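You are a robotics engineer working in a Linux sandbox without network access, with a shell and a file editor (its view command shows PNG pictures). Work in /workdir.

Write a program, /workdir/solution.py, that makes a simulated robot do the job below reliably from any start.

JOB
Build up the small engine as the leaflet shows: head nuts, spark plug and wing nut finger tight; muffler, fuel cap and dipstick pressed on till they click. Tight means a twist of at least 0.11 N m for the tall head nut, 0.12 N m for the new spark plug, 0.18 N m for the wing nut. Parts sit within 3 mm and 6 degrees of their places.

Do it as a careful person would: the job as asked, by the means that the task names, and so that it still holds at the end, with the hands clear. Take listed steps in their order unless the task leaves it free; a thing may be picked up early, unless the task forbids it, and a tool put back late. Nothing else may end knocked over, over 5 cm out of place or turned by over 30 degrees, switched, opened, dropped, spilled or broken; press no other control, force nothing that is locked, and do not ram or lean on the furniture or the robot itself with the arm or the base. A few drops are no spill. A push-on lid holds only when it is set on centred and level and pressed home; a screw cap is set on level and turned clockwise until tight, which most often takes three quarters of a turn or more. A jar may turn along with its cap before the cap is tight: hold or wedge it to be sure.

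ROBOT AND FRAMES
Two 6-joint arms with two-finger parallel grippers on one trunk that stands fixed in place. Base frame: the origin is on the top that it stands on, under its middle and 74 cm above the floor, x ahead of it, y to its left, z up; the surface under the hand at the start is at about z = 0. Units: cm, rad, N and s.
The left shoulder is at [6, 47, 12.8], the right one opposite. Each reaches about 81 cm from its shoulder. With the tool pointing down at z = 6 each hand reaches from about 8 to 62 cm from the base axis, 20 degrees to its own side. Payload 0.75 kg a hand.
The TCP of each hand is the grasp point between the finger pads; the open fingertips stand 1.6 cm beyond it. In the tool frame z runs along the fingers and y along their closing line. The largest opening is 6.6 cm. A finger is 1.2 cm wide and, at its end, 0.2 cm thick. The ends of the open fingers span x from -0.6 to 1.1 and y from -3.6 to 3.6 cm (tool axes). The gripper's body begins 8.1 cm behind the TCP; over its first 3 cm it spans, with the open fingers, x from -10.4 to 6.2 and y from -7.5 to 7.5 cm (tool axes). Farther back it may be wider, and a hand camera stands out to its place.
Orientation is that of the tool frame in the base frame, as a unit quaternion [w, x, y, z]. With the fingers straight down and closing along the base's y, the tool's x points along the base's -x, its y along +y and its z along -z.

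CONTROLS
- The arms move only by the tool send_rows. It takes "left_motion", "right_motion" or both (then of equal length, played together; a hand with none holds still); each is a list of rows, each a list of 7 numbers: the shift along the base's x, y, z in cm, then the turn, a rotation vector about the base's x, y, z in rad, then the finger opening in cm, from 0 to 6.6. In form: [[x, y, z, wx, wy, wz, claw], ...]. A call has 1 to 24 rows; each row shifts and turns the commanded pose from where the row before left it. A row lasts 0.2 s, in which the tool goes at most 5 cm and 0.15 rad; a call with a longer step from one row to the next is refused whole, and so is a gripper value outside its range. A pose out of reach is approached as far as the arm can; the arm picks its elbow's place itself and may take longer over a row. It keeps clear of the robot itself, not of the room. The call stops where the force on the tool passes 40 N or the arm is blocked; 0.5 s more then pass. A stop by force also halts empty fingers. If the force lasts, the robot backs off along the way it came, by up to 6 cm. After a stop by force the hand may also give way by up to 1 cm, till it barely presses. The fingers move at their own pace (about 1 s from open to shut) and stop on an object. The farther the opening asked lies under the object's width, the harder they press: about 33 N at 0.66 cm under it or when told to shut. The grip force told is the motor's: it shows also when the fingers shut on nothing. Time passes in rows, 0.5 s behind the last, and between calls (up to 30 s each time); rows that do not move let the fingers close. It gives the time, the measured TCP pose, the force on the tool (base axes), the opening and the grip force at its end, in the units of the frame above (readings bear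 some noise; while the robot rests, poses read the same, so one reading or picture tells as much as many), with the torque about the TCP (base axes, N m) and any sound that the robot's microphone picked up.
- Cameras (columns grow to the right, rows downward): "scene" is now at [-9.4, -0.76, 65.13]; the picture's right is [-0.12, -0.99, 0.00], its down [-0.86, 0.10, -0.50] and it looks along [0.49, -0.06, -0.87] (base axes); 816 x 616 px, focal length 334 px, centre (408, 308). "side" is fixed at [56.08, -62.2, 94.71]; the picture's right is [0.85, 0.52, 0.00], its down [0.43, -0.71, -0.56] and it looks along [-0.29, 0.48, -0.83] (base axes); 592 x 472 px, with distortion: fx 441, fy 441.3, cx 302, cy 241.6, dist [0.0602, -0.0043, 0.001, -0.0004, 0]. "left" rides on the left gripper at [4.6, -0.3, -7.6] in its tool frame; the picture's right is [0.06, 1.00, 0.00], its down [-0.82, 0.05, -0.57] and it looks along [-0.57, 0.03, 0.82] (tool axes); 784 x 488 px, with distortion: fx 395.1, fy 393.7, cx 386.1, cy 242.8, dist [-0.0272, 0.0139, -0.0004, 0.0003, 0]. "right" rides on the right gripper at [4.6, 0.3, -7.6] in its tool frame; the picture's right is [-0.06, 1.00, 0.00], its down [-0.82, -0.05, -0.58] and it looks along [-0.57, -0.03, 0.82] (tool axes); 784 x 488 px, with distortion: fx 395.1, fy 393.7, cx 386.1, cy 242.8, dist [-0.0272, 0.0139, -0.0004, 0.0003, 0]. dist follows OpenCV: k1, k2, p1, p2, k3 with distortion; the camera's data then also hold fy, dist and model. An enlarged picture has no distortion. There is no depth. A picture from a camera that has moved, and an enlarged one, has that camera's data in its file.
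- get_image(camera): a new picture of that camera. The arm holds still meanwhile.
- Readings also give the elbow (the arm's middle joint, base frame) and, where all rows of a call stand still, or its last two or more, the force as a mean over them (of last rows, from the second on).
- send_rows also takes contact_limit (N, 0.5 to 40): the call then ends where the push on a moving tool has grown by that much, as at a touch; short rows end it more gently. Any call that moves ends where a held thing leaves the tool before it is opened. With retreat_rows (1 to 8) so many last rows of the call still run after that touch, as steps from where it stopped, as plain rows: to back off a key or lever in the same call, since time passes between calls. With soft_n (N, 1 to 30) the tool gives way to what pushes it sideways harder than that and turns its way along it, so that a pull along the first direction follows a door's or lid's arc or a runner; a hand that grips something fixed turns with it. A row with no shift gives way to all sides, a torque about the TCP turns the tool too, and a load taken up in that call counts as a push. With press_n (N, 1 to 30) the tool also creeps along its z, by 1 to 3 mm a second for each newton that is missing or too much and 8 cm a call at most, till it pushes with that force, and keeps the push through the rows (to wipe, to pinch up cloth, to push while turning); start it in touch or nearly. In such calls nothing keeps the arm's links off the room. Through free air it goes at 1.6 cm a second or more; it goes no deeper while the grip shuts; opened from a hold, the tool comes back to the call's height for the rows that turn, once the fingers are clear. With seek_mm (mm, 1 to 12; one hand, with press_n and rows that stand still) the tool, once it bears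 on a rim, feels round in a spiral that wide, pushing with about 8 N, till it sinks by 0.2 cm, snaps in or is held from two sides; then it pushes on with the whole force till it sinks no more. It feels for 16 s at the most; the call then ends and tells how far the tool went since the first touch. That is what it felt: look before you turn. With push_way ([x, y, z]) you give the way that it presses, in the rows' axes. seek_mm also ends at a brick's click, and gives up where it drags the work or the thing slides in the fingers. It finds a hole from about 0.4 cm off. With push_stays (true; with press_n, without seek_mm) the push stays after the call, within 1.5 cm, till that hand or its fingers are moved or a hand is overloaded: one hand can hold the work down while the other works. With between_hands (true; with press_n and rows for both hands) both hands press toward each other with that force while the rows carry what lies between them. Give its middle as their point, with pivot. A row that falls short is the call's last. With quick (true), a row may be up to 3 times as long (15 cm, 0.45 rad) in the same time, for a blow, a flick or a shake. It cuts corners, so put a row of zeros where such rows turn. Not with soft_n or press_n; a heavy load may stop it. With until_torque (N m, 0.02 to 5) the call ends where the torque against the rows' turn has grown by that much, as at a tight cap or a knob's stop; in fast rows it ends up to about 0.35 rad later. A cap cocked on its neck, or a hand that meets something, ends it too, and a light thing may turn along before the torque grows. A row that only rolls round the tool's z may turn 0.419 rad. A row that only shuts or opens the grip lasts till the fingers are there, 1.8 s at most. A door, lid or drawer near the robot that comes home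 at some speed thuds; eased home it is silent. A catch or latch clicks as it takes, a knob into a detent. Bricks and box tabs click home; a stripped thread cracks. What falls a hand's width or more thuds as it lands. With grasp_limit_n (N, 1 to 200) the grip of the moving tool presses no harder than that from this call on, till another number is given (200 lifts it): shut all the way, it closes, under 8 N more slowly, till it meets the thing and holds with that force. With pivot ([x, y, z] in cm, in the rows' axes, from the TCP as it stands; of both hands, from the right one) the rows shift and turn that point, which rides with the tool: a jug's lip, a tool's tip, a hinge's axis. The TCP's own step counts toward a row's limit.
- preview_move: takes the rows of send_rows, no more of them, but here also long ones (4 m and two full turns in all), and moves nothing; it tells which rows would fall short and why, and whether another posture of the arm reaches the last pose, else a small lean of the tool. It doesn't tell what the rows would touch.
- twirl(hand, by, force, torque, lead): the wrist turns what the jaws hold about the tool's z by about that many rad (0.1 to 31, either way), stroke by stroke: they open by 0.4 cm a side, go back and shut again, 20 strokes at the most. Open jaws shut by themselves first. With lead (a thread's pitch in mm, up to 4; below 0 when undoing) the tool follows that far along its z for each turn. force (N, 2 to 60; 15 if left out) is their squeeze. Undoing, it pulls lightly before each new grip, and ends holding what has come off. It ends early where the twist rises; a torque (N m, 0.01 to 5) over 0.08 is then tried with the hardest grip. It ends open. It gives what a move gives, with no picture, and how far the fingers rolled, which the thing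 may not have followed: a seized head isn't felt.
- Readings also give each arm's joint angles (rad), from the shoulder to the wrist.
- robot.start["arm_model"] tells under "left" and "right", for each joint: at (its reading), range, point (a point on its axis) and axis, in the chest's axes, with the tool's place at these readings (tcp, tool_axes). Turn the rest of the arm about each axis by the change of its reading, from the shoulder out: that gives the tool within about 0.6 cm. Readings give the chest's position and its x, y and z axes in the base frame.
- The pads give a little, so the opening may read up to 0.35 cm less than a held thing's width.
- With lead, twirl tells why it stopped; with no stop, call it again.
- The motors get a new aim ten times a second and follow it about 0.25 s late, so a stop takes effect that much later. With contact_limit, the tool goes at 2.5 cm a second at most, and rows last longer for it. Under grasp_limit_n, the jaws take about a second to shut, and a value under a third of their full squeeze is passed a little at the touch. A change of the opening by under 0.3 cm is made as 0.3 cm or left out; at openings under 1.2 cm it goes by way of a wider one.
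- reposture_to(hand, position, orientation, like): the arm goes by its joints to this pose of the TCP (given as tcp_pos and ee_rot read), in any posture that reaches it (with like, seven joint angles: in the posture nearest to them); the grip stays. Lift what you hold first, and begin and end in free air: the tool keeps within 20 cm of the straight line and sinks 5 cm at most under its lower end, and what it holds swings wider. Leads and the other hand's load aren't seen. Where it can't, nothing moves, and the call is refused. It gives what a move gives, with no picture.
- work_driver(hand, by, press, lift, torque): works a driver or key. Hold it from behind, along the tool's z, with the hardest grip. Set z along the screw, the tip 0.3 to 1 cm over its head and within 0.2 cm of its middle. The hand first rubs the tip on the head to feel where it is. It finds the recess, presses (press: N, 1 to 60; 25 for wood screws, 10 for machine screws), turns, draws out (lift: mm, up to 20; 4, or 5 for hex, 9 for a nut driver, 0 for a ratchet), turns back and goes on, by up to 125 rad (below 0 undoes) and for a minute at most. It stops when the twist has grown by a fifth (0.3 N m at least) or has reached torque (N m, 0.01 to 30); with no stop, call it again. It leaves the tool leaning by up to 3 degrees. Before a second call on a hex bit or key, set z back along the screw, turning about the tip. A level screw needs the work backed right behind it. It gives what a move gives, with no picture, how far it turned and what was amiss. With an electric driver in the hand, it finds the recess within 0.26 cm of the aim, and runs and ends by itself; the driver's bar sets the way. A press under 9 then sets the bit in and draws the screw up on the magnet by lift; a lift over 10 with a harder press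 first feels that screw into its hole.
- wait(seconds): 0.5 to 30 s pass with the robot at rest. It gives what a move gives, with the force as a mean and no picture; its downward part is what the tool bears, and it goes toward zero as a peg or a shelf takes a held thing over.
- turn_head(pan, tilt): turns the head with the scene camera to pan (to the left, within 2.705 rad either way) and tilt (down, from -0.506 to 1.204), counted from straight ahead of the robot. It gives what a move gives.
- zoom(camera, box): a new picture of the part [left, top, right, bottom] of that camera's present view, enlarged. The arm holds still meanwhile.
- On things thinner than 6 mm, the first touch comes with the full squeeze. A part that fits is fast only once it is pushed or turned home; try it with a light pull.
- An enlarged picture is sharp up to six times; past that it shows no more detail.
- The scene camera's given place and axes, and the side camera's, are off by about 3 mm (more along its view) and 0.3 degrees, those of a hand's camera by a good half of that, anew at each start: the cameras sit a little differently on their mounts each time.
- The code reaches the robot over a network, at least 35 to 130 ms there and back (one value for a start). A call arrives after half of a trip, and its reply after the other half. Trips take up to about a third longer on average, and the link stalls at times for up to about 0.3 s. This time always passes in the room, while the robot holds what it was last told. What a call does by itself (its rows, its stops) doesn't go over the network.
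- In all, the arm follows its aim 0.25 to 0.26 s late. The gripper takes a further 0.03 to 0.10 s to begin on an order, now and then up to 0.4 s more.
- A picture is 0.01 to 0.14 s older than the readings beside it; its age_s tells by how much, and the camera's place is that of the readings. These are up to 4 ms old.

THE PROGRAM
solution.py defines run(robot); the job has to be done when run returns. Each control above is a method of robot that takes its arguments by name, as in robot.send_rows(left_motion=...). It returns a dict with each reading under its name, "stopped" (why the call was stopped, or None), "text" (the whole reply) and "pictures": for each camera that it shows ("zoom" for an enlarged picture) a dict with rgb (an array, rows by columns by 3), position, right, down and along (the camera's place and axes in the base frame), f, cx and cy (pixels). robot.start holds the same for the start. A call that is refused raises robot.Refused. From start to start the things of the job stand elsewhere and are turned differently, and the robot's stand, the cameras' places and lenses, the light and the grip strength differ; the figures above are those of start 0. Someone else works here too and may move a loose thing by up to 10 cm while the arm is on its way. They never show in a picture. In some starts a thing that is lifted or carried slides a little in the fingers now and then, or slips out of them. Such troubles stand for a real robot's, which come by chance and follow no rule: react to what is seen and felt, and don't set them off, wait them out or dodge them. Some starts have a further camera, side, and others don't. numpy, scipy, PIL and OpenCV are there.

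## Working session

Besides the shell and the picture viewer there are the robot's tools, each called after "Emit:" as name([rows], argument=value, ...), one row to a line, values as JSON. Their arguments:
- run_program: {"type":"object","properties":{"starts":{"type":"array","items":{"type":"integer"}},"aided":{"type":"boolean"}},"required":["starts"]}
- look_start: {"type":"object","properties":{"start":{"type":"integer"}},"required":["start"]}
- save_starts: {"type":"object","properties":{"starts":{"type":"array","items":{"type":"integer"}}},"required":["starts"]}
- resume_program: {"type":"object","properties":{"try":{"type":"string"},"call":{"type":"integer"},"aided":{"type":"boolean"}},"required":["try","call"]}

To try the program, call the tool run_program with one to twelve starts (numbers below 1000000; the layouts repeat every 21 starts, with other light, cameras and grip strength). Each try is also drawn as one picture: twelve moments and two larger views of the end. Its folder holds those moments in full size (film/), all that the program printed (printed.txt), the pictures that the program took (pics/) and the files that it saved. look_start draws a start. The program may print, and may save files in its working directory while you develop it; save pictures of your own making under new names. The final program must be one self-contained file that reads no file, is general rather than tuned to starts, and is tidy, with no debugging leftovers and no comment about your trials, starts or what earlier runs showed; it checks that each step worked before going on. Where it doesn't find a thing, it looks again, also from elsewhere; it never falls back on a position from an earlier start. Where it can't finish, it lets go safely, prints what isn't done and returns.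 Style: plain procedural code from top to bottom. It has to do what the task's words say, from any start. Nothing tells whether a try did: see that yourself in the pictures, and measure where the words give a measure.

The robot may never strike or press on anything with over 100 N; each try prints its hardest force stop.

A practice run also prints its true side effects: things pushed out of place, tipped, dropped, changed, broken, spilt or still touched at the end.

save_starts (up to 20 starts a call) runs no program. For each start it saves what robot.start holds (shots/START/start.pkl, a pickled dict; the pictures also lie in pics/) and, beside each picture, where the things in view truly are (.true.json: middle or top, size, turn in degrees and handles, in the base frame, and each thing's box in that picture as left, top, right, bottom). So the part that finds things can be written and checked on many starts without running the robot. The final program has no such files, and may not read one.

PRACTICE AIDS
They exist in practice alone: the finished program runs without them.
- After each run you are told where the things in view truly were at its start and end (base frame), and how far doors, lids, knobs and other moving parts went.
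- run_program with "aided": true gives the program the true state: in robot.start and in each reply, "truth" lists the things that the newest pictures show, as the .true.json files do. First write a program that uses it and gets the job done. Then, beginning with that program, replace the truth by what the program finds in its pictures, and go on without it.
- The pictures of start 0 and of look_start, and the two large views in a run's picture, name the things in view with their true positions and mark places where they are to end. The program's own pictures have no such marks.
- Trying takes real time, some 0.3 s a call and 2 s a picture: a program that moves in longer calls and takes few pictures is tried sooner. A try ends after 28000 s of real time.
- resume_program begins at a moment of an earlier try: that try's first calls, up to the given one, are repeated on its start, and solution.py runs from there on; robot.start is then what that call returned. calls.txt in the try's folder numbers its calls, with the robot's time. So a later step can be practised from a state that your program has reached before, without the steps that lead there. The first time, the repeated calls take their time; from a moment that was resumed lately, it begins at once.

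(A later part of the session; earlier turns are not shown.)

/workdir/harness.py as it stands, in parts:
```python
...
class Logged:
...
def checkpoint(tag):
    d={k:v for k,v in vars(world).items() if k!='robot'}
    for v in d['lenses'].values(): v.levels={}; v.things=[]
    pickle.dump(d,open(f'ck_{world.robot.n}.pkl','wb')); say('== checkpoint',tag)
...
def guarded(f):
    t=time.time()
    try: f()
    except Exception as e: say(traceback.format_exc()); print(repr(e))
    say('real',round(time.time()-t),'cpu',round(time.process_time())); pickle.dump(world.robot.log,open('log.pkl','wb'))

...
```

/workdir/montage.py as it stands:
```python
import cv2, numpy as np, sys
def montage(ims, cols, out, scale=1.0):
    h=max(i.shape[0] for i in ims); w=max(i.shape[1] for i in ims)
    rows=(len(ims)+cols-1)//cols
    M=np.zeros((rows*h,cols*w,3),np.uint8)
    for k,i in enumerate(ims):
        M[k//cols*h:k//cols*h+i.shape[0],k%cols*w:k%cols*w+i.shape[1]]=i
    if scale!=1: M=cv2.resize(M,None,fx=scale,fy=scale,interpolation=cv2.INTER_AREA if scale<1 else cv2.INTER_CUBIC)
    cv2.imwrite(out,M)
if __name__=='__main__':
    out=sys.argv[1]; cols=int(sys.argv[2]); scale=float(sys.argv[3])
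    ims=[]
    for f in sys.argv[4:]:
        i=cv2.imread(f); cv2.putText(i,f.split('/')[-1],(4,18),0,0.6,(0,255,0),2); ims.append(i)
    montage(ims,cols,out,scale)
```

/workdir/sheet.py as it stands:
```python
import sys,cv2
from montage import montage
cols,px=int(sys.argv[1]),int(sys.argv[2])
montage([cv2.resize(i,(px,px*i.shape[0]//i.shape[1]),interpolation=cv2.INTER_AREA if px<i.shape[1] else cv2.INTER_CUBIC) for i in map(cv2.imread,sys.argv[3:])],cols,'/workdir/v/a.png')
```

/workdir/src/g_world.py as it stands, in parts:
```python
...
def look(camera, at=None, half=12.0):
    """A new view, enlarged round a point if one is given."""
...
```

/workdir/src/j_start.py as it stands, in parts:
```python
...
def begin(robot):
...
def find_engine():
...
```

```bash
cd /workdir && cat src/k_handling.py; cat dev.py harness.py devtruth.py solution.py
```

```text
# ---------------------------------------------------------------- seeing a part from close by

FINE = [0.2, 0.15, 0.1, 0.07, 0.05, 0.04]


def new_part(name, frame):
    return SimpleNamespace(name=name, frame=frame, hand=None, in_hand=None, failed=[], seat=None, done=False)


def middle_of(name, frame):
    return place(frame, shape_of(name).middle)


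def twins(name, frame):
    """A pose, and for a hexagon also the one that is turned on by half a face."""
    return list(frame @ SPINS[:3 if KINDS[name].folds == 6 else 1:2])


def resting_freedom(name, frame, reach):
    spin = min(0.3 * reach, 0.2) if KINDS[name].folds or tilt(frame) > 0.5 else 0.0
    return freedom(middle_of(name, frame), [reach, reach, 0.15], [0.012, 0.012, spin])


def sight_part(part, start, views, reach):
    """Fits a part that stands about in some views, the newest first; tells whether it is there."""
    hide_behind(views, [part])
    result = search(shape_of(part.name), twins(part.name, start), views, resting_freedom(part.name, start, reach * 0.6), reach)
    if result.score > 0.4 and result.count > 20:
        part.frame = result.frame
        return True
    return False


def sight_held(part, views, fresh=False):
    """Fits a part in the fingers. It likely sits as before, but for what the closing fingers did to it."""
    hide_behind(views, [part])
    tool, shape = tool_now(part.hand), shape_of(part.name)
    before, pivot, axes = tool @ part.in_hand, place(tool, UP * 1.1), tool[:3, :3]
    free = freedom(pivot, [0.06, 0.08, 0.06], [0.04, 0.03, 0.04], axes) if fresh else \
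        freedom(pivot, [0.03, 0.02, 0.03], [0.005, 0.012, 0.005], axes)
    result = max((fit(shape, start, views, free, FINE[0 if fresh else 3:]) for start in twins(part.name, before)[:1 + fresh]),
                 key=lambda found: found.score)
    starts = [start for angle in (0, -0.1, 0.1, -0.2, 0.2, -0.3, 0.3) for start in twins(part.name, turned(before, axes[:, 1] * angle, pivot))]
    slid = search(shape, starts, views, freedom(pivot, [0.3, 0.08, 0.3], [0.04, 0.1, 0.04], axes), 1.0)
    if slid.score > result.score + 0.08:
        result = slid
    if result.score < 0.3 or result.count < 15 or width_now(part.hand) < 0.2:
        raise Trouble(f'the {part.name} is not in the hand')
    part.in_hand = inverse(tool) @ result.frame


def seat_in_view(part, view):
    """The part's seat as a view of the engine shows it."""
    engine = sight_engine(view)
    return (world.engine if engine is None else engine) @ part.seat


def sight_seated(part, view, highest):
    """Fits a part on or above its seat; gives its height, or None if it isn't there."""
    kind, shape = KINDS[part.name], shape_of(part.name)
    seat = unspun(part.name, seat_in_view(part, view), part.frame)
    hide_behind([view], [part])
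    turns = np.arange(6 if kind.folds == 6 else 1) * 10 * DEG
    play = 0.12 if part.name in ('element', 'strainer') else 0.04
    free = freedom(middle_of(part.name, seat), [play, play, 0.4], [0.015, 0.015, 0.15 if kind.folds > 1 else 0.01])
    starts = [shifted(seat, UP * height) @ pose(rotation=about_z(angle)) for height in np.arange(0, highest + 0.3, 0.4) for angle in turns]
    result = search(shape, starts, [view], free, 0.3, 4)
    if result.score < 0.35 or result.count < 15:
        return None
    part.frame = result.frame
    return place(inverse(seat), result.frame[:3, 3])[2]


# ---------------------------------------------------------------- taking and putting

NUDGES = [(0, 0), (0, 0), (0.11, 0), (-0.11, 0), (0.22, 0), (-0.22, 0), (0, 0.11), (0, -0.11)]


def unspun(name, target, frame):
    """The target, turned about its axis as the frame is, if the part's spin makes no difference."""
    if KINDS[name].folds == 1:
        return target
    rotation = (inverse(target) @ frame)[:3, :3]
    return target @ pose(rotation=about_z(np.arctan2(rotation[1, 0] - rotation[0, 1], rotation[0, 0] + rotation[1, 1])))


def carried_along(name, before, after):
    """The least motion that takes a part from one pose to another."""
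    return (after if KINDS[name].folds == 2 else unspun(name, after, before)) @ inverse(before)


def tool_for(part, target, like):
    """The tool's pose, nearest to another one, that brings the held part to a target."""
    return unspun(part.name, target, like @ part.in_hand) @ inverse(part.in_hand)


def take(part, plan):
    """Picks a part up; if it lies so that the plan no longer serves, tells so and leaves it."""
    hand, grasp, arm, start = plan.hand, plan.grasp, world.arms[plan.hand], part.frame
    take_over(hand)
    arm.opening = min(open_width(grasp) + 1.0, 6.6)
    travel(hand, backward(hand, backed(plan.pick, 5.5)))
    views = []
    for back in (2.8, 0):
        views.insert(0, look(hand))
        if not sight_part(part, start, views, 1.5):
            part.frame = None
            raise Trouble(f'the {part.name} is not where it was')
        pick = carried_along(part.name, start, part.frame) @ plan.pick
        if back and arm_room(hand, backward(hand, line(backed(pick, 4), pick, 4)), open_width(grasp), things([part])).min() < -0.05:
            return False
        arm.opening = open_width(grasp)
        glide(hand, backed(pick, back), 0.8)
        settle(hand, backed(pick, back), 0.06 if grasp.sink else 0.1, UP * TIP)
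    part.failed.append(pick)
    if grasp.sink:
        set_fingers(hand, 0, grasp_limit_n=3)
        glide(hand, backed(pick, -grasp.sink), 0.15, False)
    set_fingers(hand, 0, grasp_limit_n=KINDS[part.name].squeeze)
    tool, lift = tool_now(hand), lift_of(part)
    part.hand, part.in_hand = hand, inverse(tool) @ part.frame
    part.in_hand[1, 3] -= place(part.in_hand, grasp.at)[1]
    glide(hand, shifted(tool, UP * lift), 0.5, False)
    sight_held(part, [look(hand)], True)
    return True


def height_over(part, seat):
    return place(inverse(seat), (tool_now(part.hand) @ part.in_hand)[:3, 3])[2]


def lower_into(part, put, lowest):
    """Brings the held part over its seat and down to a height above it; where it catches, tries again close by."""
    hand, kind = part.hand, KINDS[part.name]
    travel(hand, backward(hand, tool_for(part, shifted(world.engine @ part.seat, UP * (kind.entry + 1.5)), put)))
    for attempt, nudge in enumerate(NUDGES):
        for above in (0.8, 0.25)[attempt > 0:]:
            views = [look(hand)] + [look('scene', place(world.engine, part.seat[:3, 3] + UP * kind.entry), 6) for _ in range(attempt > 0)]
            seat = [seat_in_view(part, view) for view in views[::-1]][-1]
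            sight_held(part, views, attempt == 1)
            ahead = unit((seat[:3, 3] - views[0].frame[:3, 3]) * [1, 1, 0])
            target = shifted(seat, nudge[0] * ahead + nudge[1] * np.cross(UP, ahead))
            settle(hand, tool_for(part, shifted(target, UP * (kind.entry + above)), put), 0.04 + 0.1 * above, part.in_hand[:3, 3])
        for height in sorted({max(kind.entry - 0.7, lowest), lowest}, reverse=True):
            glide(hand, tool_for(part, shifted(target, UP * height), put), 0.25, False)
            if height_over(part, seat) > max(height, kind.stop) + min(0.35, (kind.entry - kind.stop) / 2):
                break
        else:
            return shifted(seat, UP * kind.stop)
        glide(hand, tool_for(part, shifted(target, UP * (kind.entry + 0.8)), put), 0.5, False)
    raise Trouble(f'the {part.name} does not go in')


def let_go(part, frame):
    hand = part.hand
    frame = unspun(part.name, frame, tool_now(hand) @ part.in_hand)
    set_fingers(hand, width_now(hand) + 0.3 + KINDS[part.name].spread)
    part.hand, part.frame, part.failed = None, frame, []
    glide(hand, backed(tool_now(hand), 3.5), 0.7)


def put_down(part, put, target):
    """Sets the held part on the table."""
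    hand = part.hand
    travel(hand, backward(hand, tool_for(part, shifted(target, UP * 3), put)))
    sight_held(part, [look(hand)])
    glide(hand, tool_for(part, shifted(target, UP * 0.5), put), 0.6)
    glide(hand, tool_for(part, shifted(target, -UP * 0.15), put), 0.2, False)
    let_go(part, shifted(target, -UP * 0.1))


def bring(part):
    """Takes a part, by way of the table if it lies awkwardly, and sets it on its seat; gives the hand that did it."""
    for _ in range(6):
        goals = goals_on_engine(part.name, part.seat)
        plan = plan_move(part, goals)
        if plan.cost > 4.5:
            table = goals_on_table(part, goals)
            first = plan_move(part, table)
            if first.cost + 1 < plan.cost:
                if take(part, first):
                    put_down(part, first.put, table.frames[first.goal])
                continue
        if np.isfinite(plan.cost) and take(part, plan):
            let_go(part, lower_into(part, plan.put, goals.heights[plan.goal]))
            return plan.hand
    raise Trouble(f'there is no way to take the {part.name}')


# ---------------------------------------------------------------- screwing and pressing

def twist_now(hand):
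    """The torque against a clockwise turn, the wrist's friction included."""
    return -np.dot(world.reading[hand + '_wrist_torque'], tool_now(hand)[:3, 2])


def roll(hand, angle, opening, joints=None, **limits):
    """Sets the fingers and turns the last joint alone, the others resting at some angles; tells if it got through."""
    arm, count = world.arms[hand], int(abs(angle) / 0.41) + 1
    rows = [[0.0] * 6 + [opening]] * (opening != arm.opening)
    if joints is not None:
        aim = np.r_[aim_for(hand, joints)[:5], arm.aim[5]]
        rows += [row for row, _ in rows_through(hand, [aim], opening)]
        arm.aim = aim
    rows += [[0.0] * 3 + (forward(hand, arm.aim)[:3, 2] * angle / count).tolist() + [opening]] * count
    arm.aim, arm.opening = arm.aim + angle * np.eye(6)[5], opening
    if ask('send_rows', **{hand + '_motion': rows}, **limits)['stopped']:
        retake(hand)
        return False
    return True


def from_above(part, hold, opening, lean_cost, sweep):
    """The hand and the pose for a grip along a part's axis, leaning no more than the reach asks."""
    point, options = place(part.frame, hold.at), []
    for hand, lean in product(HANDS, np.array([0, 2, 3, 4, 5, 6.5, 10, 15, 22]) * DEG):
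        axis = np.cross(UP, unit((SHOULDER[hand] - point) * [1, 1, 0]))
        tools = np.array([turned(frame @ gripping(hold), axis * lean, point) for frame in part.frame @ SPINS[::24 // (KINDS[part.name].folds or 8)]])
        costs, joints = visit_costs(hand, tools[:, None])
        room = arm_room(hand, joints[:, 0], opening, things([part]))
        costs += lean_cost * lean + np.where((room.min() if sweep else room) > 0, 0, 10) + 0.1 * np.abs(joints[:, 0, 5] + sweep)
        options.append((costs.min(), hand, tools[costs.argmin()]))
    cost, hand, tool = min(options, key=lambda option: option[0])
    if cost > 10:
        raise Trouble(f'the {part.name} is out of reach')
    return hand, tool


def hover_over(part, hand, tool):
    """Goes to just above a pose at a part on its seat and looks; gives the corrected pose and the part's height."""
    start, kind = part.frame, KINDS[part.name]
    take_over(hand)
    joints = backward(hand, tool)
    travel(hand, raised(hand, joints, 3))
    height = sight_seated(part, look(hand), kind.entry)
    if height is None:
        part.frame = None
        raise Trouble(f'the {part.name} is not on its place')
    spin = heading((inverse(start) @ part.frame)[:3, 0]) * bool(kind.folds)
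    spin = wrapped(spin, 2 * np.pi / (kind.folds or 1))
    return shifted(tool, part.frame[:3, 3] - start[:3, 3]) @ pose(rotation=about_z(-spin)), height


def wrist_friction(hand):
    opening, twists = world.arms[hand].opening, []
    for angle in (0.15, -0.15):
        roll(hand, angle, opening, grasp_limit_n=200)
        twists.append(twist_now(hand))
    return np.clip((twists[0] - twists[1]) / 2, 0.07, 0.2)


def screw_down(part):
    """Turns a part down its thread until it is tight: in long strokes at first, then feeling the twist step by step."""
    kind = KINDS[part.name]
    thread, face, lead = kind.thread, 2 * np.pi / kind.folds, kind.thread.pitch / (2 * np.pi)
    opening, end = thread.hold.width + 0.75, (face * (5.4 // face) + thread.play) / 2
    hand, tool = from_above(part, thread.hold, opening, 25, end)
    arm = world.arms[hand]
    arm.opening = opening
    tool, first = hover_over(part, hand, tool)
    glide(hand, backed(tool, 1.2), 0.6)
    settle(hand, tool, 0.07, UP)
    friction, twist, wary, play = wrist_friction(hand), 0.0, 0, thread.play
    height = kind.stop if first > kind.stop - 0.25 else first
    while twist < thread.twist and height > -0.4:
        joints = backward(hand, shifted(tool, UP * (max(height, 0) - first)))
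        if arm.aim[5] > end - 0.05 and twist < 0.1 or arm.aim[5] > 2.9:
            roll(hand, -face * ((arm.aim[5] + end + 0.1 - thread.play) // face) - thread.play, opening, joints)
            settle(hand, forward(hand, np.r_[joints[:5], joints_now(hand)[5]]), 0.2, UP)
            play = thread.play
        before, free = joints_now(hand)[5], min(end - arm.aim[5], (height - 0.08) / lead + play)
        rest = joints if arm.opening == opening else None
        if free > 0.5 and wary <= 0 and twist < 0.1:
            wary = 0 if roll(hand, free, thread.shut, rest, until_torque=0.16) else 2
        else:
            roll(hand, 0.08 if twist > 0.1 or wary == 2 else 0.3, thread.shut, rest)
            wary -= 1
        done = max(joints_now(hand)[5] - before, 0.05)
        twist, height, play = twist_now(hand) - friction, height - max(done - play, 0) * lead, max(play - done, 0)
        if width_now(hand) < 1.0:
            twist, height = 0.0, -1.0
    roll(hand, -thread.play / 2, opening + 0.3)
    glide(hand, forward(hand, raised(hand, joints_now(hand), 3)), 0.7)
    return hand if twist >= thread.twist else None


def press_home(part):
    """Pushes a part down with the shut fingers until it clicks."""
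    hand, tool = from_above(part, grip(KINDS[part.name].top, 0, TIP), 0.0, 3, 0)
    world.arms[hand].opening = 2.0
    tool, height = hover_over(part, hand, tool)
    set_fingers(hand, 0, grasp_limit_n=200)
    settle(hand, shifted(tool, UP * 0.3), 0.1, UP * TIP)
    for force in (12, 20, 28):
        reply = ask('send_rows', **{hand + '_motion': [[0.0] * 7] * 10}, press_n=force, push_way=[0, 0, -1])
        say('press', force, place(inverse(part.frame), place(tool_now(hand), UP * TIP)), state(hand), brief(reply))
    retake(hand)
    world.arms[hand].opening = 2.0
    travel(hand, raised(hand, joints_now(hand), 3.5))
    return hand


def fit_on(part):
    kind = KINDS[part.name]
    hand = bring(part)
    height = sight_seated(part, look(hand), kind.entry)
    checkpoint('on ' + part.name)
    if kind.thread:
        hand = screw_down(part)
    if kind.top:
        hand = press_home(part)
    if kind.stop and hand:
        height = sight_seated(part, look(hand), kind.entry)
    truth_of(part)
    part.done = True
    checkpoint('done ' + part.name)
import glob, pickle, json, time, sys
def load_src(g, upto='z'):
    for f in sorted(glob.glob('/workdir/src/*.py')):
        if f.split('/')[-1][0]<=upto: exec(compile(open(f).read(),f,'exec'),g)
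load_src(globals())
np.set_printoptions(precision=2,suppress=True,linewidth=170)
from montage import montage
from cam import loadcam, loadrun
def draw(view,items,scale=1,crop=None,gain=1.0,label=None):
    """items: (shape,frame[,colour]); crop: (point, half size cm)"""
    im=cv2.convertScaleAbs(view.rgb[:,:,::-1],alpha=gain); o=np.zeros(2)
    if crop is not None:
        c=project(view,np.array(crop[0],float)); r=crop[1]*pixels_per_cm(view,np.array(crop[0],float)); scale=crop[2]/(2*r); o=c-r
        im=cv2.warpAffine(im,np.c_[np.eye(2)*scale,-o*scale],(crop[2],crop[2]),flags=cv2.INTER_CUBIC)
    else: im=cv2.warpAffine(im,np.c_[np.eye(2)*scale,[0,0]],tuple((view.size*scale).astype(int)),flags=cv2.INTER_CUBIC)
    for it in items:
        e=visible_edges(it[0],it[1],view)
        for u in (project(view,place(it[1],e[:,:3]))-o)*scale: cv2.circle(im,(int(u[0]*16),int(u[1]*16)),14,it[2] if len(it)>2 else (0,255,0),-1,cv2.LINE_AA,4)
    if label: cv2.putText(im,label,(4,18),0,0.55,(255,255,0),2)
    return im
exec(open('/workdir/devtruth.py').read())
exec(open('/workdir/harness.py').read())
"""Development harness: logs calls, saves overlays and checkpoints. exec'd into dev's globals."""
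import os, traceback
class Logged:
    def __init__(s,robot,n=0):
        s.r=robot; s.start=robot.start; s.Refused=robot.Refused; s.n=n; s.truth={}; s.log=[]; s.eat(robot.start); s.verbose=False
    def eat(s,r):
        T=r.get('truth') or []
        if isinstance(T,dict): T=T.get('things',[])
        s.last_truth=T
        for t in T: s.truth[(t['name'],tuple(t['centre']))]=t
    def __getattr__(s,name):
        def call(**k):
            r=getattr(s.r,name)(**k); s.n+=1; s.eat(r)
            s.log.append((s.n,name,k,{a:b for a,b in r.items() if a not in('pictures','truth')}))
            odd=[f'{a}={str(b)[:110]}' for a,b in r.items() if (a=='stopped' and b) or 'reach' in a or 'sound' in a or 'hear' in a]
            if odd: say('   !',name,*odd)
            if s.verbose and name not in('get_image','zoom'): say('   .',name,{a:b for a,b in k.items() if 'motion' not in a},brief(r))
            return r
        return call
KNOWN=('stopped','text','pictures','truth','time_s','chest position','chest axes','head pan, tilt')
def brief(r):
    return ' '.join(f'{a}={b}' for a,b in r.items() if a not in KNOWN and not a.startswith(('left_','right_')) and 'joints allow' not in a)
def say(*a):
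    with open('log.txt','a') as f: print(f"[{getattr(world,'robot',None) and world.robot.n}|{world.reading['time_s']:.0f}s]" if hasattr(world,'reading') else '',*a,file=f)
def state(h):
    r=world.reading; return f"w={r[h+'_gripper_width']} g={r[h+'_grasp_force']} F={r[h+'_ft_force']} M={r[h+'_wrist_torque']}"
def checkpoint(tag):
    d={k:v for k,v in vars(world).items() if k!='robot'}
    for v in d['lenses'].values(): v.levels={}; v.things=[]
    pickle.dump(d,open(f'ck_{world.robot.n}.pkl','wb')); say('== checkpoint',tag)
def restore(robot,path):
    vars(world).update(pickle.load(open(path,'rb'))); world.robot=Logged(robot,int(path.split('ck_')[-1][:-4]))
    if not hasattr(world,'lenses'):
        st=pickle.load(open(f'/workdir/shots/{start_number()}/start.pkl','rb')); world.lenses={h:make_view(st['pictures'][h]) for h in HANDS}; world.lenses['scene']=vars(world).pop('whole_scene')
    for p in world.parts: vars(p).setdefault('done',False)
def snap(tag,view,items,point,half,px=420):
    os.makedirs('ov',exist_ok=True); snap.k+=1
    cv2.imwrite(f'ov/{world.robot.n:04d}_{snap.k%100:02d}_{tag.replace(" ","_")}.jpg',draw(view,items,crop=(point,half,px),gain=1.25,label=f'{world.robot.n} {tag}'),[1,88])
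snap.k=0
def keep(tag,**k):
    """Stores a view with its context for work offline."""
    os.makedirs('views',exist_ok=True)
    vs=[SimpleNamespace(**{**vars(v),'levels':{},'things':[],'rgb':cv2.imencode('.jpg',v.rgb,[1,97])[1]}) for v in k.pop('views')]
    pickle.dump(dict(k,views=vs,things=things(),tag=tag),open(f'views/{world.robot.n:04d}_{tag.replace(" ","_")}.pkl','wb'))
def unkeep(f):
    d=pickle.load(open(f,'rb'))
    for v in d['views']: v.rgb=cv2.imdecode(v.rgb,1)
    return d
def wrap(name):
    def deco(f):
        inner=globals()[name]; globals()[name]=lambda *a,**k: f(inner,*a,**k)
    return deco
LAST=SimpleNamespace(result=None,all=[])
def instrument():
    @wrap('fit')
    def _(f,*a,**k): LAST.result=f(*a,**k); LAST.all=LAST.all[-20:]+[LAST.result]; return LAST.result
    @wrap('search')
    def _(f,*a,**k): LAST.result=f(*a,**k); return LAST.result
    @wrap('sight_engine')
    def _(f,view,reach=0.25):
        E=world.engine; F=view.frame; r=f(view,reach); R=LAST.result
        say(f'  engine {view.camera} score {R.score:.2f} n {R.count} off',place(inverse(E)@R.frame,UP*DECK)-UP*DECK,(difference(E,R.frame)[3:]/DEG).round(1),'' if r is None else f'left {place(inverse(world.engine)@r,UP*DECK)-UP*DECK}')
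        if r is None or reach>.5: snap('engine',view,[(shape_of('engine'),view.frame@inverse(F)@R.frame)],place(world.engine,UP*DECK),12,520)
        return r
    @wrap('sight_part')
    def _(f,part,P,views,*a,**k):
        ok=f(part,P,views,*a,**k); R=LAST.result; m=middle_of(part.name,R.frame)
        say(f'  part {part.name} {ok} score {R.score:.2f} n {R.count} off',m-middle_of(part.name,P),(difference(P,unspun(part.name,R.frame,P) if KINDS[part.name].folds!=2 else R.frame)[3:]/DEG).round(1))
        snap(f'see {part.name} {R.score:.2f}',views[0],[(shape_of(part.name),R.frame)],m,shape_of(part.name).size+.6); keep('see '+part.name,views=views,name=part.name,frame=R.frame,start=P); return ok
    @wrap('sight_seated')
    def _(f,part,view,*a,**k):
        P=part.frame; h=f(part,view,*a,**k); R=LAST.result; m=middle_of(part.name,R.frame)
        say(f'  seated {part.name} {h if h is None else round(h,2)} score {R.score:.2f} n {R.count} at',place(inverse(world.engine@part.seat),R.frame[:3,3]),'tilt',round(tilt(R.frame)/DEG,1))
        snap(f'set {part.name} {R.score:.2f}',view,[(shape_of(part.name),R.frame)],m,shape_of(part.name).size+1.2); keep('set '+part.name,views=[view],name=part.name,frame=R.frame,start=P); return h
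    @wrap('sight_held')
    def _(f,part,views,*a,**k):
        P=part.in_hand; LAST.all=[]; T=tool_now(part.hand)
        try: f(part,views,*a,**k)
        finally:
            R=min(LAST.all,key=lambda r:norm(r.frame-T@part.in_hand)); Q=inverse(T)@R.frame; m=middle_of(part.name,R.frame)
            say(f'  held {part.name} score {R.score:.2f} ({LAST.all[0].score:.2f}/{LAST.result.score:.2f}) n {R.count} off',middle_of(part.name,Q)-middle_of(part.name,P),(difference(P,unspun(part.name,Q,P))[3:]/DEG).round(1),f'w={width_now(part.hand)}')
            for v in views: snap(f'held {part.name} {R.score:.2f}',v,[(shape_of(part.name),R.frame)],m,shape_of(part.name).size+.8)
            keep('held '+part.name,views=views,name=part.name,frame=R.frame,tool=T,start=T@P)
    @wrap('roll')
    def _(f,hand,angle,opening,*a,**k):
        q=joints_now(hand)[5]; ok=f(hand,angle,opening,*a,**k)
        if opening<2 and (angle>.4 or twist_now(hand)>.19): say(f'  roll {joints_now(hand)[5]-q:.2f}/{angle:.2f} twist {twist_now(hand):.2f} w={width_now(hand)}',place(inverse(world.engine),place(tool_now(hand),UP)),round(180-tilt(tool_now(hand))/DEG,1))
        return ok
    @wrap('plan_move')
    def _(f,part,*a,**k):
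        b=f(part,*a,**k)
        if any(part is p for p in world.parts): say(f'  plan {part.name} at',part.frame[:3,3].round(1),f'{b.cost:.2f}',*((b.hand,'lean',round(b.grasp.lean/DEG),backward(b.hand,b.pick).round(1),backward(b.hand,b.put).round(1)) if b.cost<1e9 else ()))
        return b
    @wrap('settle')
    def _(f,hand,target,tolerance=0.05,point=(0,0,0)):
        n=world.robot.n; f(hand,target,tolerance,point); now=tool_now(hand)
        say(f'  settle {world.robot.n-n} calls',place(now,point)-place(target,point),round(norm(difference(target,now)[3:])/DEG,2))
    @wrap('height_over')
    def _(f,part,seat):
        r=f(part,seat); say('  over seat',place(inverse(seat),(tool_now(part.hand)@part.in_hand)[:3,3]),state(part.hand)); return r
    @wrap('set_fingers')
    def _(f,hand,*a,**k): f(hand,*a,**k); say('  fingers',a,state(hand))
def parts_from_truth():
    world.parts=[new_part(*truth_frame(t)) for t in world.robot.truth.values() if t['name'] in NAMES]
    world.furniture=[('stand',shifted(p.frame,[0,0,-1.2])) for p in world.parts if p.name=='gasket']+[('rack',pose((*p.frame[:2,3],0))) for p in world.parts if p.name=='spark plug']
    say('truth',sorted(t['name'] for t in world.robot.truth.values()))
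def start_number(): return int(os.getcwd().split('start')[-1].split('_')[0])
def guarded(f):
    t=time.time()
    try: f()
    except Exception as e: say(traceback.format_exc()); print(repr(e))
    say('real',round(time.time()-t),'cpu',round(time.process_time())); pickle.dump(world.robot.log,open('log.pkl','wb'))

def sheet(files,out='/workdir/v/a.png',cols=5,px=300):
    montage([cv2.resize(i,(px,px*i.shape[0]//i.shape[1]),interpolation=cv2.INTER_AREA) for i in map(cv2.imread,files)],cols,out)
def check(part,hand):
    m=middle_of(part.name,part.frame)
    for cam in (hand,'scene'):
        v=look(cam) if cam==hand else look('scene',m,6); hide_behind([v],[part]); snap('set '+part.name,v,[(shape_of(part.name),part.frame)],m,shape_of(part.name).size+1.5)
        keep('set '+part.name,views=[v],name=part.name,frame=part.frame)
    truth_of(part,m)
def truth_of(part,m=None):
    m=middle_of(part.name,part.frame) if m is None else m
    say('  truth',[(np.round(t['centre']-m,2),t['centre'][2],t['yaw'],t['tilt']) for t in world.robot.last_truth if NAMES.get(t['name'])==part.name and norm(m-t['centre'])<6])
NAMES={'intake valve':'intake valve','exhaust valve':'exhaust valve','dowel sleeve':'dowel sleeve','copper head gasket':'gasket','cylinder head':'head','tall head nut':'head nut','new spark plug':'spark plug','air cleaner pan':'pan','pleated element':'element','air cleaner lid':'lid','wing nut':'wing nut','tank strainer':'strainer','muffler':'muffler','fuel cap':'fuel cap','dipstick':'dipstick'}
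def truth_frame(t):
    n=NAMES.get(t['name'])
    if n is None: return None,None
    sh=shape_of(n); h=sh.high[2]-sh.margin; y=t['yaw']*DEG
    if t['tilt']<45: R=about_z(y+(np.pi/2 if n in('head','gasket') else 0))
    elif n=='head nut': R=about_z(y)@about_y(t['tilt']*DEG)
    else: R=about_z(y-np.pi/2)@about_y(t['tilt']*DEG)@about_z(np.pi/2)
    return n,pose(np.array(t['centre'])-R[:,2]*h/2,R)
def truth_parts(k):
    seen={}
    for f in glob.glob(f'/workdir/shots/{k}/pics/*.true.json'):
        for t in json.load(open(f))['things']: seen[(t['name'],tuple(t['centre']))]=t
    return [truth_frame(t) for t in seen.values() if t['name'] in NAMES]
import sys; sys.path.insert(0,'/workdir')
exec(open('/workdir/dev.py').read())
def run(robot):
    instrument()
    def job():
        restore(robot,'/workdir/runs/022_start6/ck_812.pkl')
        for name in ('strainer','fuel cap','dipstick','muffler'):
            p=[p for p in world.parts if p.name==name][0]; p.seat=KINDS[name].seats[0]
            try: fit_on(p)
            except Trouble as e:
                say(e)
                if name=='strainer': p.frame=pose((18.8,32.1,0)); fit_on(p)
                else: raise
    guarded(job)
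```

```bash
cd /workdir && ls runs/023_start6/ov runs/023_start6/views; ./lg 023_start6 860 | cut -c1-200; cat m_plug.py; cat pfit.py
```

```text
runs/023_start6/ov:
0815_01_see_strainer_0.84.jpg
0818_02_see_strainer_0.07.jpg
0820_03_see_strainer_0.85.jpg
0824_04_see_strainer_0.81.jpg
0829_05_held_strainer_0.72.jpg
0831_06_held_strainer_0.73.jpg
0834_07_held_strainer_0.72.jpg
0843_08_set_strainer_0.75.jpg
0845_09_see_fuel_cap_0.66.jpg
0854_10_see_fuel_cap_0.64.jpg
0859_11_held_fuel_cap_0.65.jpg
0861_12_held_fuel_cap_0.67.jpg
0864_13_engine.jpg
0864_14_held_fuel_cap_0.69.jpg
0870_15_set_fuel_cap_0.52.jpg
0872_16_set_fuel_cap_0.50.jpg
0881_17_set_fuel_cap_0.61.jpg
0884_18_see_dipstick_0.36.jpg

runs/023_start6/views:
0815_see_strainer.pkl
0818_see_strainer.pkl
0820_see_strainer.pkl
0824_see_strainer.pkl
0829_held_strainer.pkl
0831_held_strainer.pkl
0834_held_strainer.pkl
0843_set_strainer.pkl
0845_see_fuel_cap.pkl
0854_see_fuel_cap.pkl
0859_held_fuel_cap.pkl
0861_held_fuel_cap.pkl
0864_held_fuel_cap.pkl
0870_set_fuel_cap.pkl
0872_set_fuel_cap.pkl
0881_set_fuel_cap.pkl
0884_see_dipstick.pkl
[861|1294s] held fuel cap 0.67 (0.67/0.73) n 86 off [0.03 -0.02 -0.] [0. 0.9 0.] w=4.54
[864|1296s] held fuel cap 0.69 (0.69/0.71) n 86 off [-0.02 -0. -0.03] [0. 0.4 0.] w=4.54
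[866|1298s] over seat [0.08 -0.13 0.88] w=4.56 g=29.2 F=[1.3, 0.8, 10.5] M=[0.21, 0.07, -0.05]
[867|1299s] over seat [0.07 -0.13 0.84] w=4.54 g=28.4 F=[1.3, -3.0, 15.5] M=[0.15, 0.19, 0.01]
[868|1300s] fingers (5.64,) w=5.64 g=0.0 F=[0.0, -0.3, 3.4] M=[-0.07, 0.04, 0.12]
[870|1302s] seated fuel cap 0.76 0.52 n 95 at [-0.01 0.02 0.76] tilt 0.2
[870|1302s] == checkpoint on fuel cap
[872|1304s] seated fuel cap 0.84 0.50 n 85 at [-0.02 0.06 0.83] tilt 0.5
[873|1306s] fingers (0,) w=0.0 g=19.9 F=[-3.7, 3.2, -0.7] M=[0.17, 0.01, 0.12]
[876|1308s] ! send_rows heard=snap
[876|1310s] press 12 [0.09 0.01 1.24] w=0.0 g=20.4 F=[0.2, 1.3, 15.6] M=[0.34, 0.12, -0.01] heard=snap
[877|1313s] press 20 [0.09 0. 1.25] w=0.0 g=20.2 F=[-1.3, 2.3, 24.3] M=[0.53, 0.16, 0.01] 
[878|1316s] press 28 [0.09 -0. 1.25] w=0.0 g=20.0 F=[-1.3, 2.1, 34.0] M=[0.73, 0.28, 0.02] 
[881|1318s] seated fuel cap 0.3 0.61 n 87 at [-0.01 0.07 0.3] tilt 0.2
[881|1318s] truth [(([-0.13, 0.03, -0.06]), 15.5, 22.0, 0)]
[881|1318s] == checkpoint done fuel cap
[881|1318s] plan dipstick at [40.6 -34.6 0.5] 1.18 right lean -38 [0.4 0.5 1.3 -0.1 1.9 -0.1] [1.5 0.5 1.2 -0.6 1.1 -2.]
[884|1325s] part dipstick False 0.36 n 77 off [1.17 -0.34 -0.21] [0.3 0.1 0.]
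[884|1325s] the dipstick is not where it was
[884|1325s] Traceback (most recent call last):
<run_path>.Trouble: the dipstick is not where it was

[884|1325s] real 121 cpu 5
from pfit import *
def plug(P):
    return [lathe([(0,0),(P['r0']-.1,0),(P['r0'],.12),(P['r0'],1.3),(0,1.3)]),prism(polygon(1.205,6),P['h0'],P['h1']),
      lathe([(0,2.),(P['rs'],2.),(P['rs'],P['h1']),(P['rc'],P['h2']),(P['rc2'],P['h3']),(P['rt']+.06,P['h4']),(P['rt'],P['h4']),(P['rt'],P['h5']),(P['rt2'],7.2),(0,7.2)])]
P=dict(r0=.65,h0=1.3,h1=2.5,rs=1.0,rc=.65,h2=2.9,rc2=.55,h3=5.8,h4=6.2,rt=.3,h5=7.0,rt2=.2)
V='runs/021_start6/views/'; g=lambda *a:[glob.glob(V+x+'*')[0] for x in a]; n='spark plug'
obs=load_obs(g('0517'),n,[.1,.1,.2],[.005,.005,.05],lambda F:shifted(F,UP*.1))+load_obs(g('0522','0524','0527'),n,[.1,.1,.2],[.02,.02,.05],lambda F:shifted(F,UP*.1))
obs+=load_obs(g('0534','0537'),n,[.03,.03,.1],[.005,.005,.05],lambda F:pose((27.0,1.2,18.5),F[:3,:3]))
d=unkeep(g('0687')[0]); E=d['things'][0][1]; print(E[:3,3])
for o in obs[-2:]: o['frame'][:2,3]=place(E,(0,-1.2,0))[:2]
obs+=load_obs(g('0584','0612','0632','0657','0687','0694','0697'),n,[.03,.03,.03],[.005,.005,.05],lambda F:pose(place(E,(0,-1.2,18.0)),about_z(heading(F[:3,0]))),True)
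P=refine(plug,P,list(P),obs,.1,.05,[.3,.25,.2,.15,.1,.1,.07,.05,.05])
show_obs(obs[:2]+obs[3:],plug(P),4)
from dev import *
from lib import tcp, CAM
def all_edges(solids,pitch,eye):
    S=[solid_edges(s,pitch) for s in solids if s.edges]; cr=np.vstack([s[0] for s in S]); fl=np.vstack([s[1] for s in S])
    return cr,fl
def edges_at(crfl,eye):
    g,real=contour(crfl[1],eye); return np.vstack([crfl[0],g]),np.r_[np.ones(len(crfl[0]),bool),real]
def refine(maker,P,names,obs,pitch,step,reaches,sig=0.3,verbose=True):
    """obs: list of dict(views=[...], frame=T0, free=freedom, a=amounts)"""
    P=dict(P); P0=dict(P)
    for reach in reaches:
        sh=build(maker(P),pitch,step,0.4); base=(sh.creases,sh.flanks); D=[]
        for n in names:
            for e in (1e-5,-1e-5):
                Q=dict(P); Q[n]+=e; d=all_edges(maker(Q),pitch,None)
                if len(d[0])==len(base[0]) and len(d[1])==len(base[1]): break
            D.append((d,e))
        m=len(names); N=m+6*len(obs); rows=[];
        for k,o in enumerate(obs):
            T=moved(o['frame'],o['free'],o['a']); o['n']=0; sc_=[]
            for v in o['views']:
                eye=place(inverse(T),v.frame[:3,3]); E,real=edges_at(base,eye)
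                idx=np.nonzero(real&(np.abs(distance_to(sh,E[:,:3]))<0.6*step)&(norm(np.cross(E[:,3:],unit(eye-E[:,:3])),axis=1)>0.25))[0]
                idx=idx[unhidden(v,place(T,E[idx,:3]))]; idx=idx[~hidden_by_shape(sh,np.eye(4),E[idx,:3],eye)]
                if len(idx)<8: continue
                pts=place(T,E[idx,:3]); s=pixels_per_cm(v,np.median(pts,0)); span=max(reach*s,1.6)
                px,nr=edge_pixels(v,T,E[idx]); off,sure=seek_edges(v,px,nr,span)
                J=np.zeros((len(idx),N)); J[:,m+6*k:m+6*k+6]=edge_rates(v,pts,nr,o['free'])
                for j,(d,e) in enumerate(D): J[:,j]=((project(v,place(T,edges_at(d,eye)[0][idx,:3]))-px)*nr).sum(1)/e
                rows.append(np.c_[J,off,sure,np.full(len(idx),span),np.full(len(idx),np.hypot(.3,.008*s)*2)]); o['n']+=len(idx)
                sc_.append(np.mean(sure*np.exp(-.5*(off/np.hypot(.8,.025*s))**2)))
            o['score']=np.round(sc_,2)
        R=np.vstack(rows); J=R[:,:N]; off,sure,span,noise=R[:,N:].T; x=np.zeros(N)
        cur=np.r_[[P[n]-P0[n] for n in names],np.concatenate([o['a'] for o in obs])]; pr=np.r_[np.full(m,1/sig**2),np.ones(N-m)]
        for w in (.7,.5,.35,.3):
            W=sure/(1+((off-J@x)/(w*span))**2)**2/noise**2; H=np.diag(pr)+(J.T*W)@J; x=np.linalg.solve(H,(J.T*W)@off-pr*cur)
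        for j,n in enumerate(names): P[n]+=x[j]
        for k,o in enumerate(obs): o['a']=o['a']+x[m+6*k:m+6*k+6]
    sd=np.sqrt(np.diag(np.linalg.inv(H)))
    if verbose: print(', '.join(f'{n}={P[n]:.3f}'+(f'(±{sd[j]:.2f})' if sd[j]>.02 else '') for j,n in enumerate(names)))
    return P
def hand_view(e):
    h=e['cam']; v=make_view(loadcam(e['f']))
    if h in('left','right'):
        T=tcp(e['r'],h); v.hulls=[hull_planes(place(T,p),0.15) for p in hand_pieces(e['r'][h+'_gripper_width'])[:4]]
    return v
def load_obs(files,name,shifts,turns,fix=None,bystander=False):
    obs=[]
    for f in files:
        d=unkeep(f); F=[q for n,q in d['things'] if n==name][0] if bystander else d['frame']
        if fix: F=fix(F)
        for v in d['views']: v.things=[(bulk_of(n),q) for n,q in d['things'] if n!=name]
        obs.append(dict(views=d['views'],frame=F,free=freedom(middle_of(name,F),shifts,turns),a=np.zeros(6),f=f))
    return obs
def show_obs(obs,solids,half,px=330,cols=4):
    sh=build(solids,.15,.05,.3); out=[]
    for o in obs:
        T=moved(o['frame'],o['free'],o['a']); print(o['f'][-32:],o['score'],o['n'],(o['free'].twists@o['a'])[:3],T[:3,3])
        if o['n']>30: out.append(draw(o['views'][0],[(sh,T)],crop=(place(T,sh.middle),half,px),gain=1.2))
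    montage(out[:cols*2],cols,'v/a.png')
```

View /workdir/start0/pics/000_scene.png

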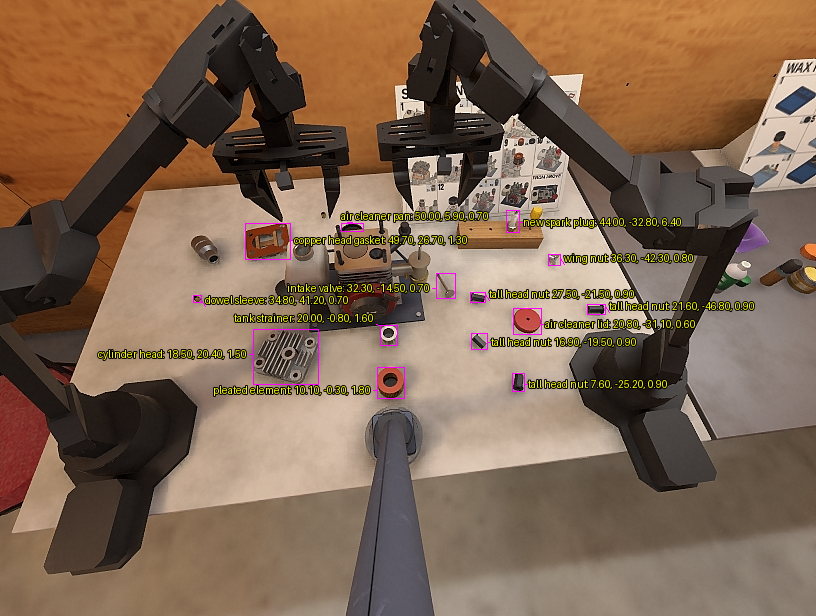

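```bash
cd /workdir && python3 sheet.py 4 330 runs/023_start6/ov/{0854_10,0864_14,0881_17,0884_18}*
```

```text
(no output)
```

View /workdir/v/a.png

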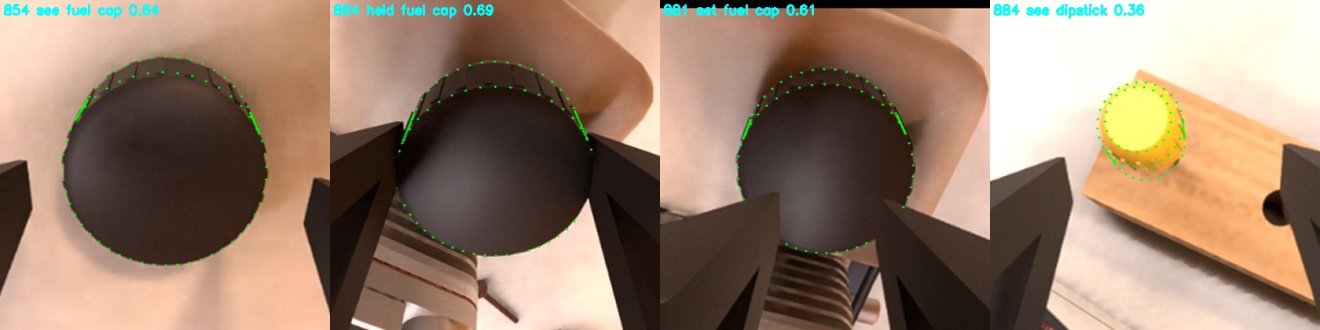

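```bash
cd /workdir && cat > solution.py <<'EOF'
import sys; sys.path.insert(0,'/workdir')
exec(open('/workdir/dev.py').read())
def run(robot):
    def job():
        begin(Logged(robot)); find_engine()
        checkpoint('engine')
        tiles=[]
        whole=look('scene')
        for r in range(5):
            for c in range(6):
                box=[c*136,r*102,c*136+136,r*102+102]
                p=ask('zoom',camera='scene',box=box)['pictures']['zoom']
                tiles.append(dict({k:v for k,v in p.items() if k!='rgb'},box=box,jpg=cv2.imencode('.jpg',p['rgb'],[1,97])[1]))
        pickle.dump(dict(tiles=tiles,whole=whole,truth=list(world.robot.truth.values())),open('survey.pkl','wb'))
    guarded(job)
EOF
df -h /workdir | tail -1; du -sh runs
```

```text
/dev/vda        252G  2.1G   80G   3% /
557M	runs
```

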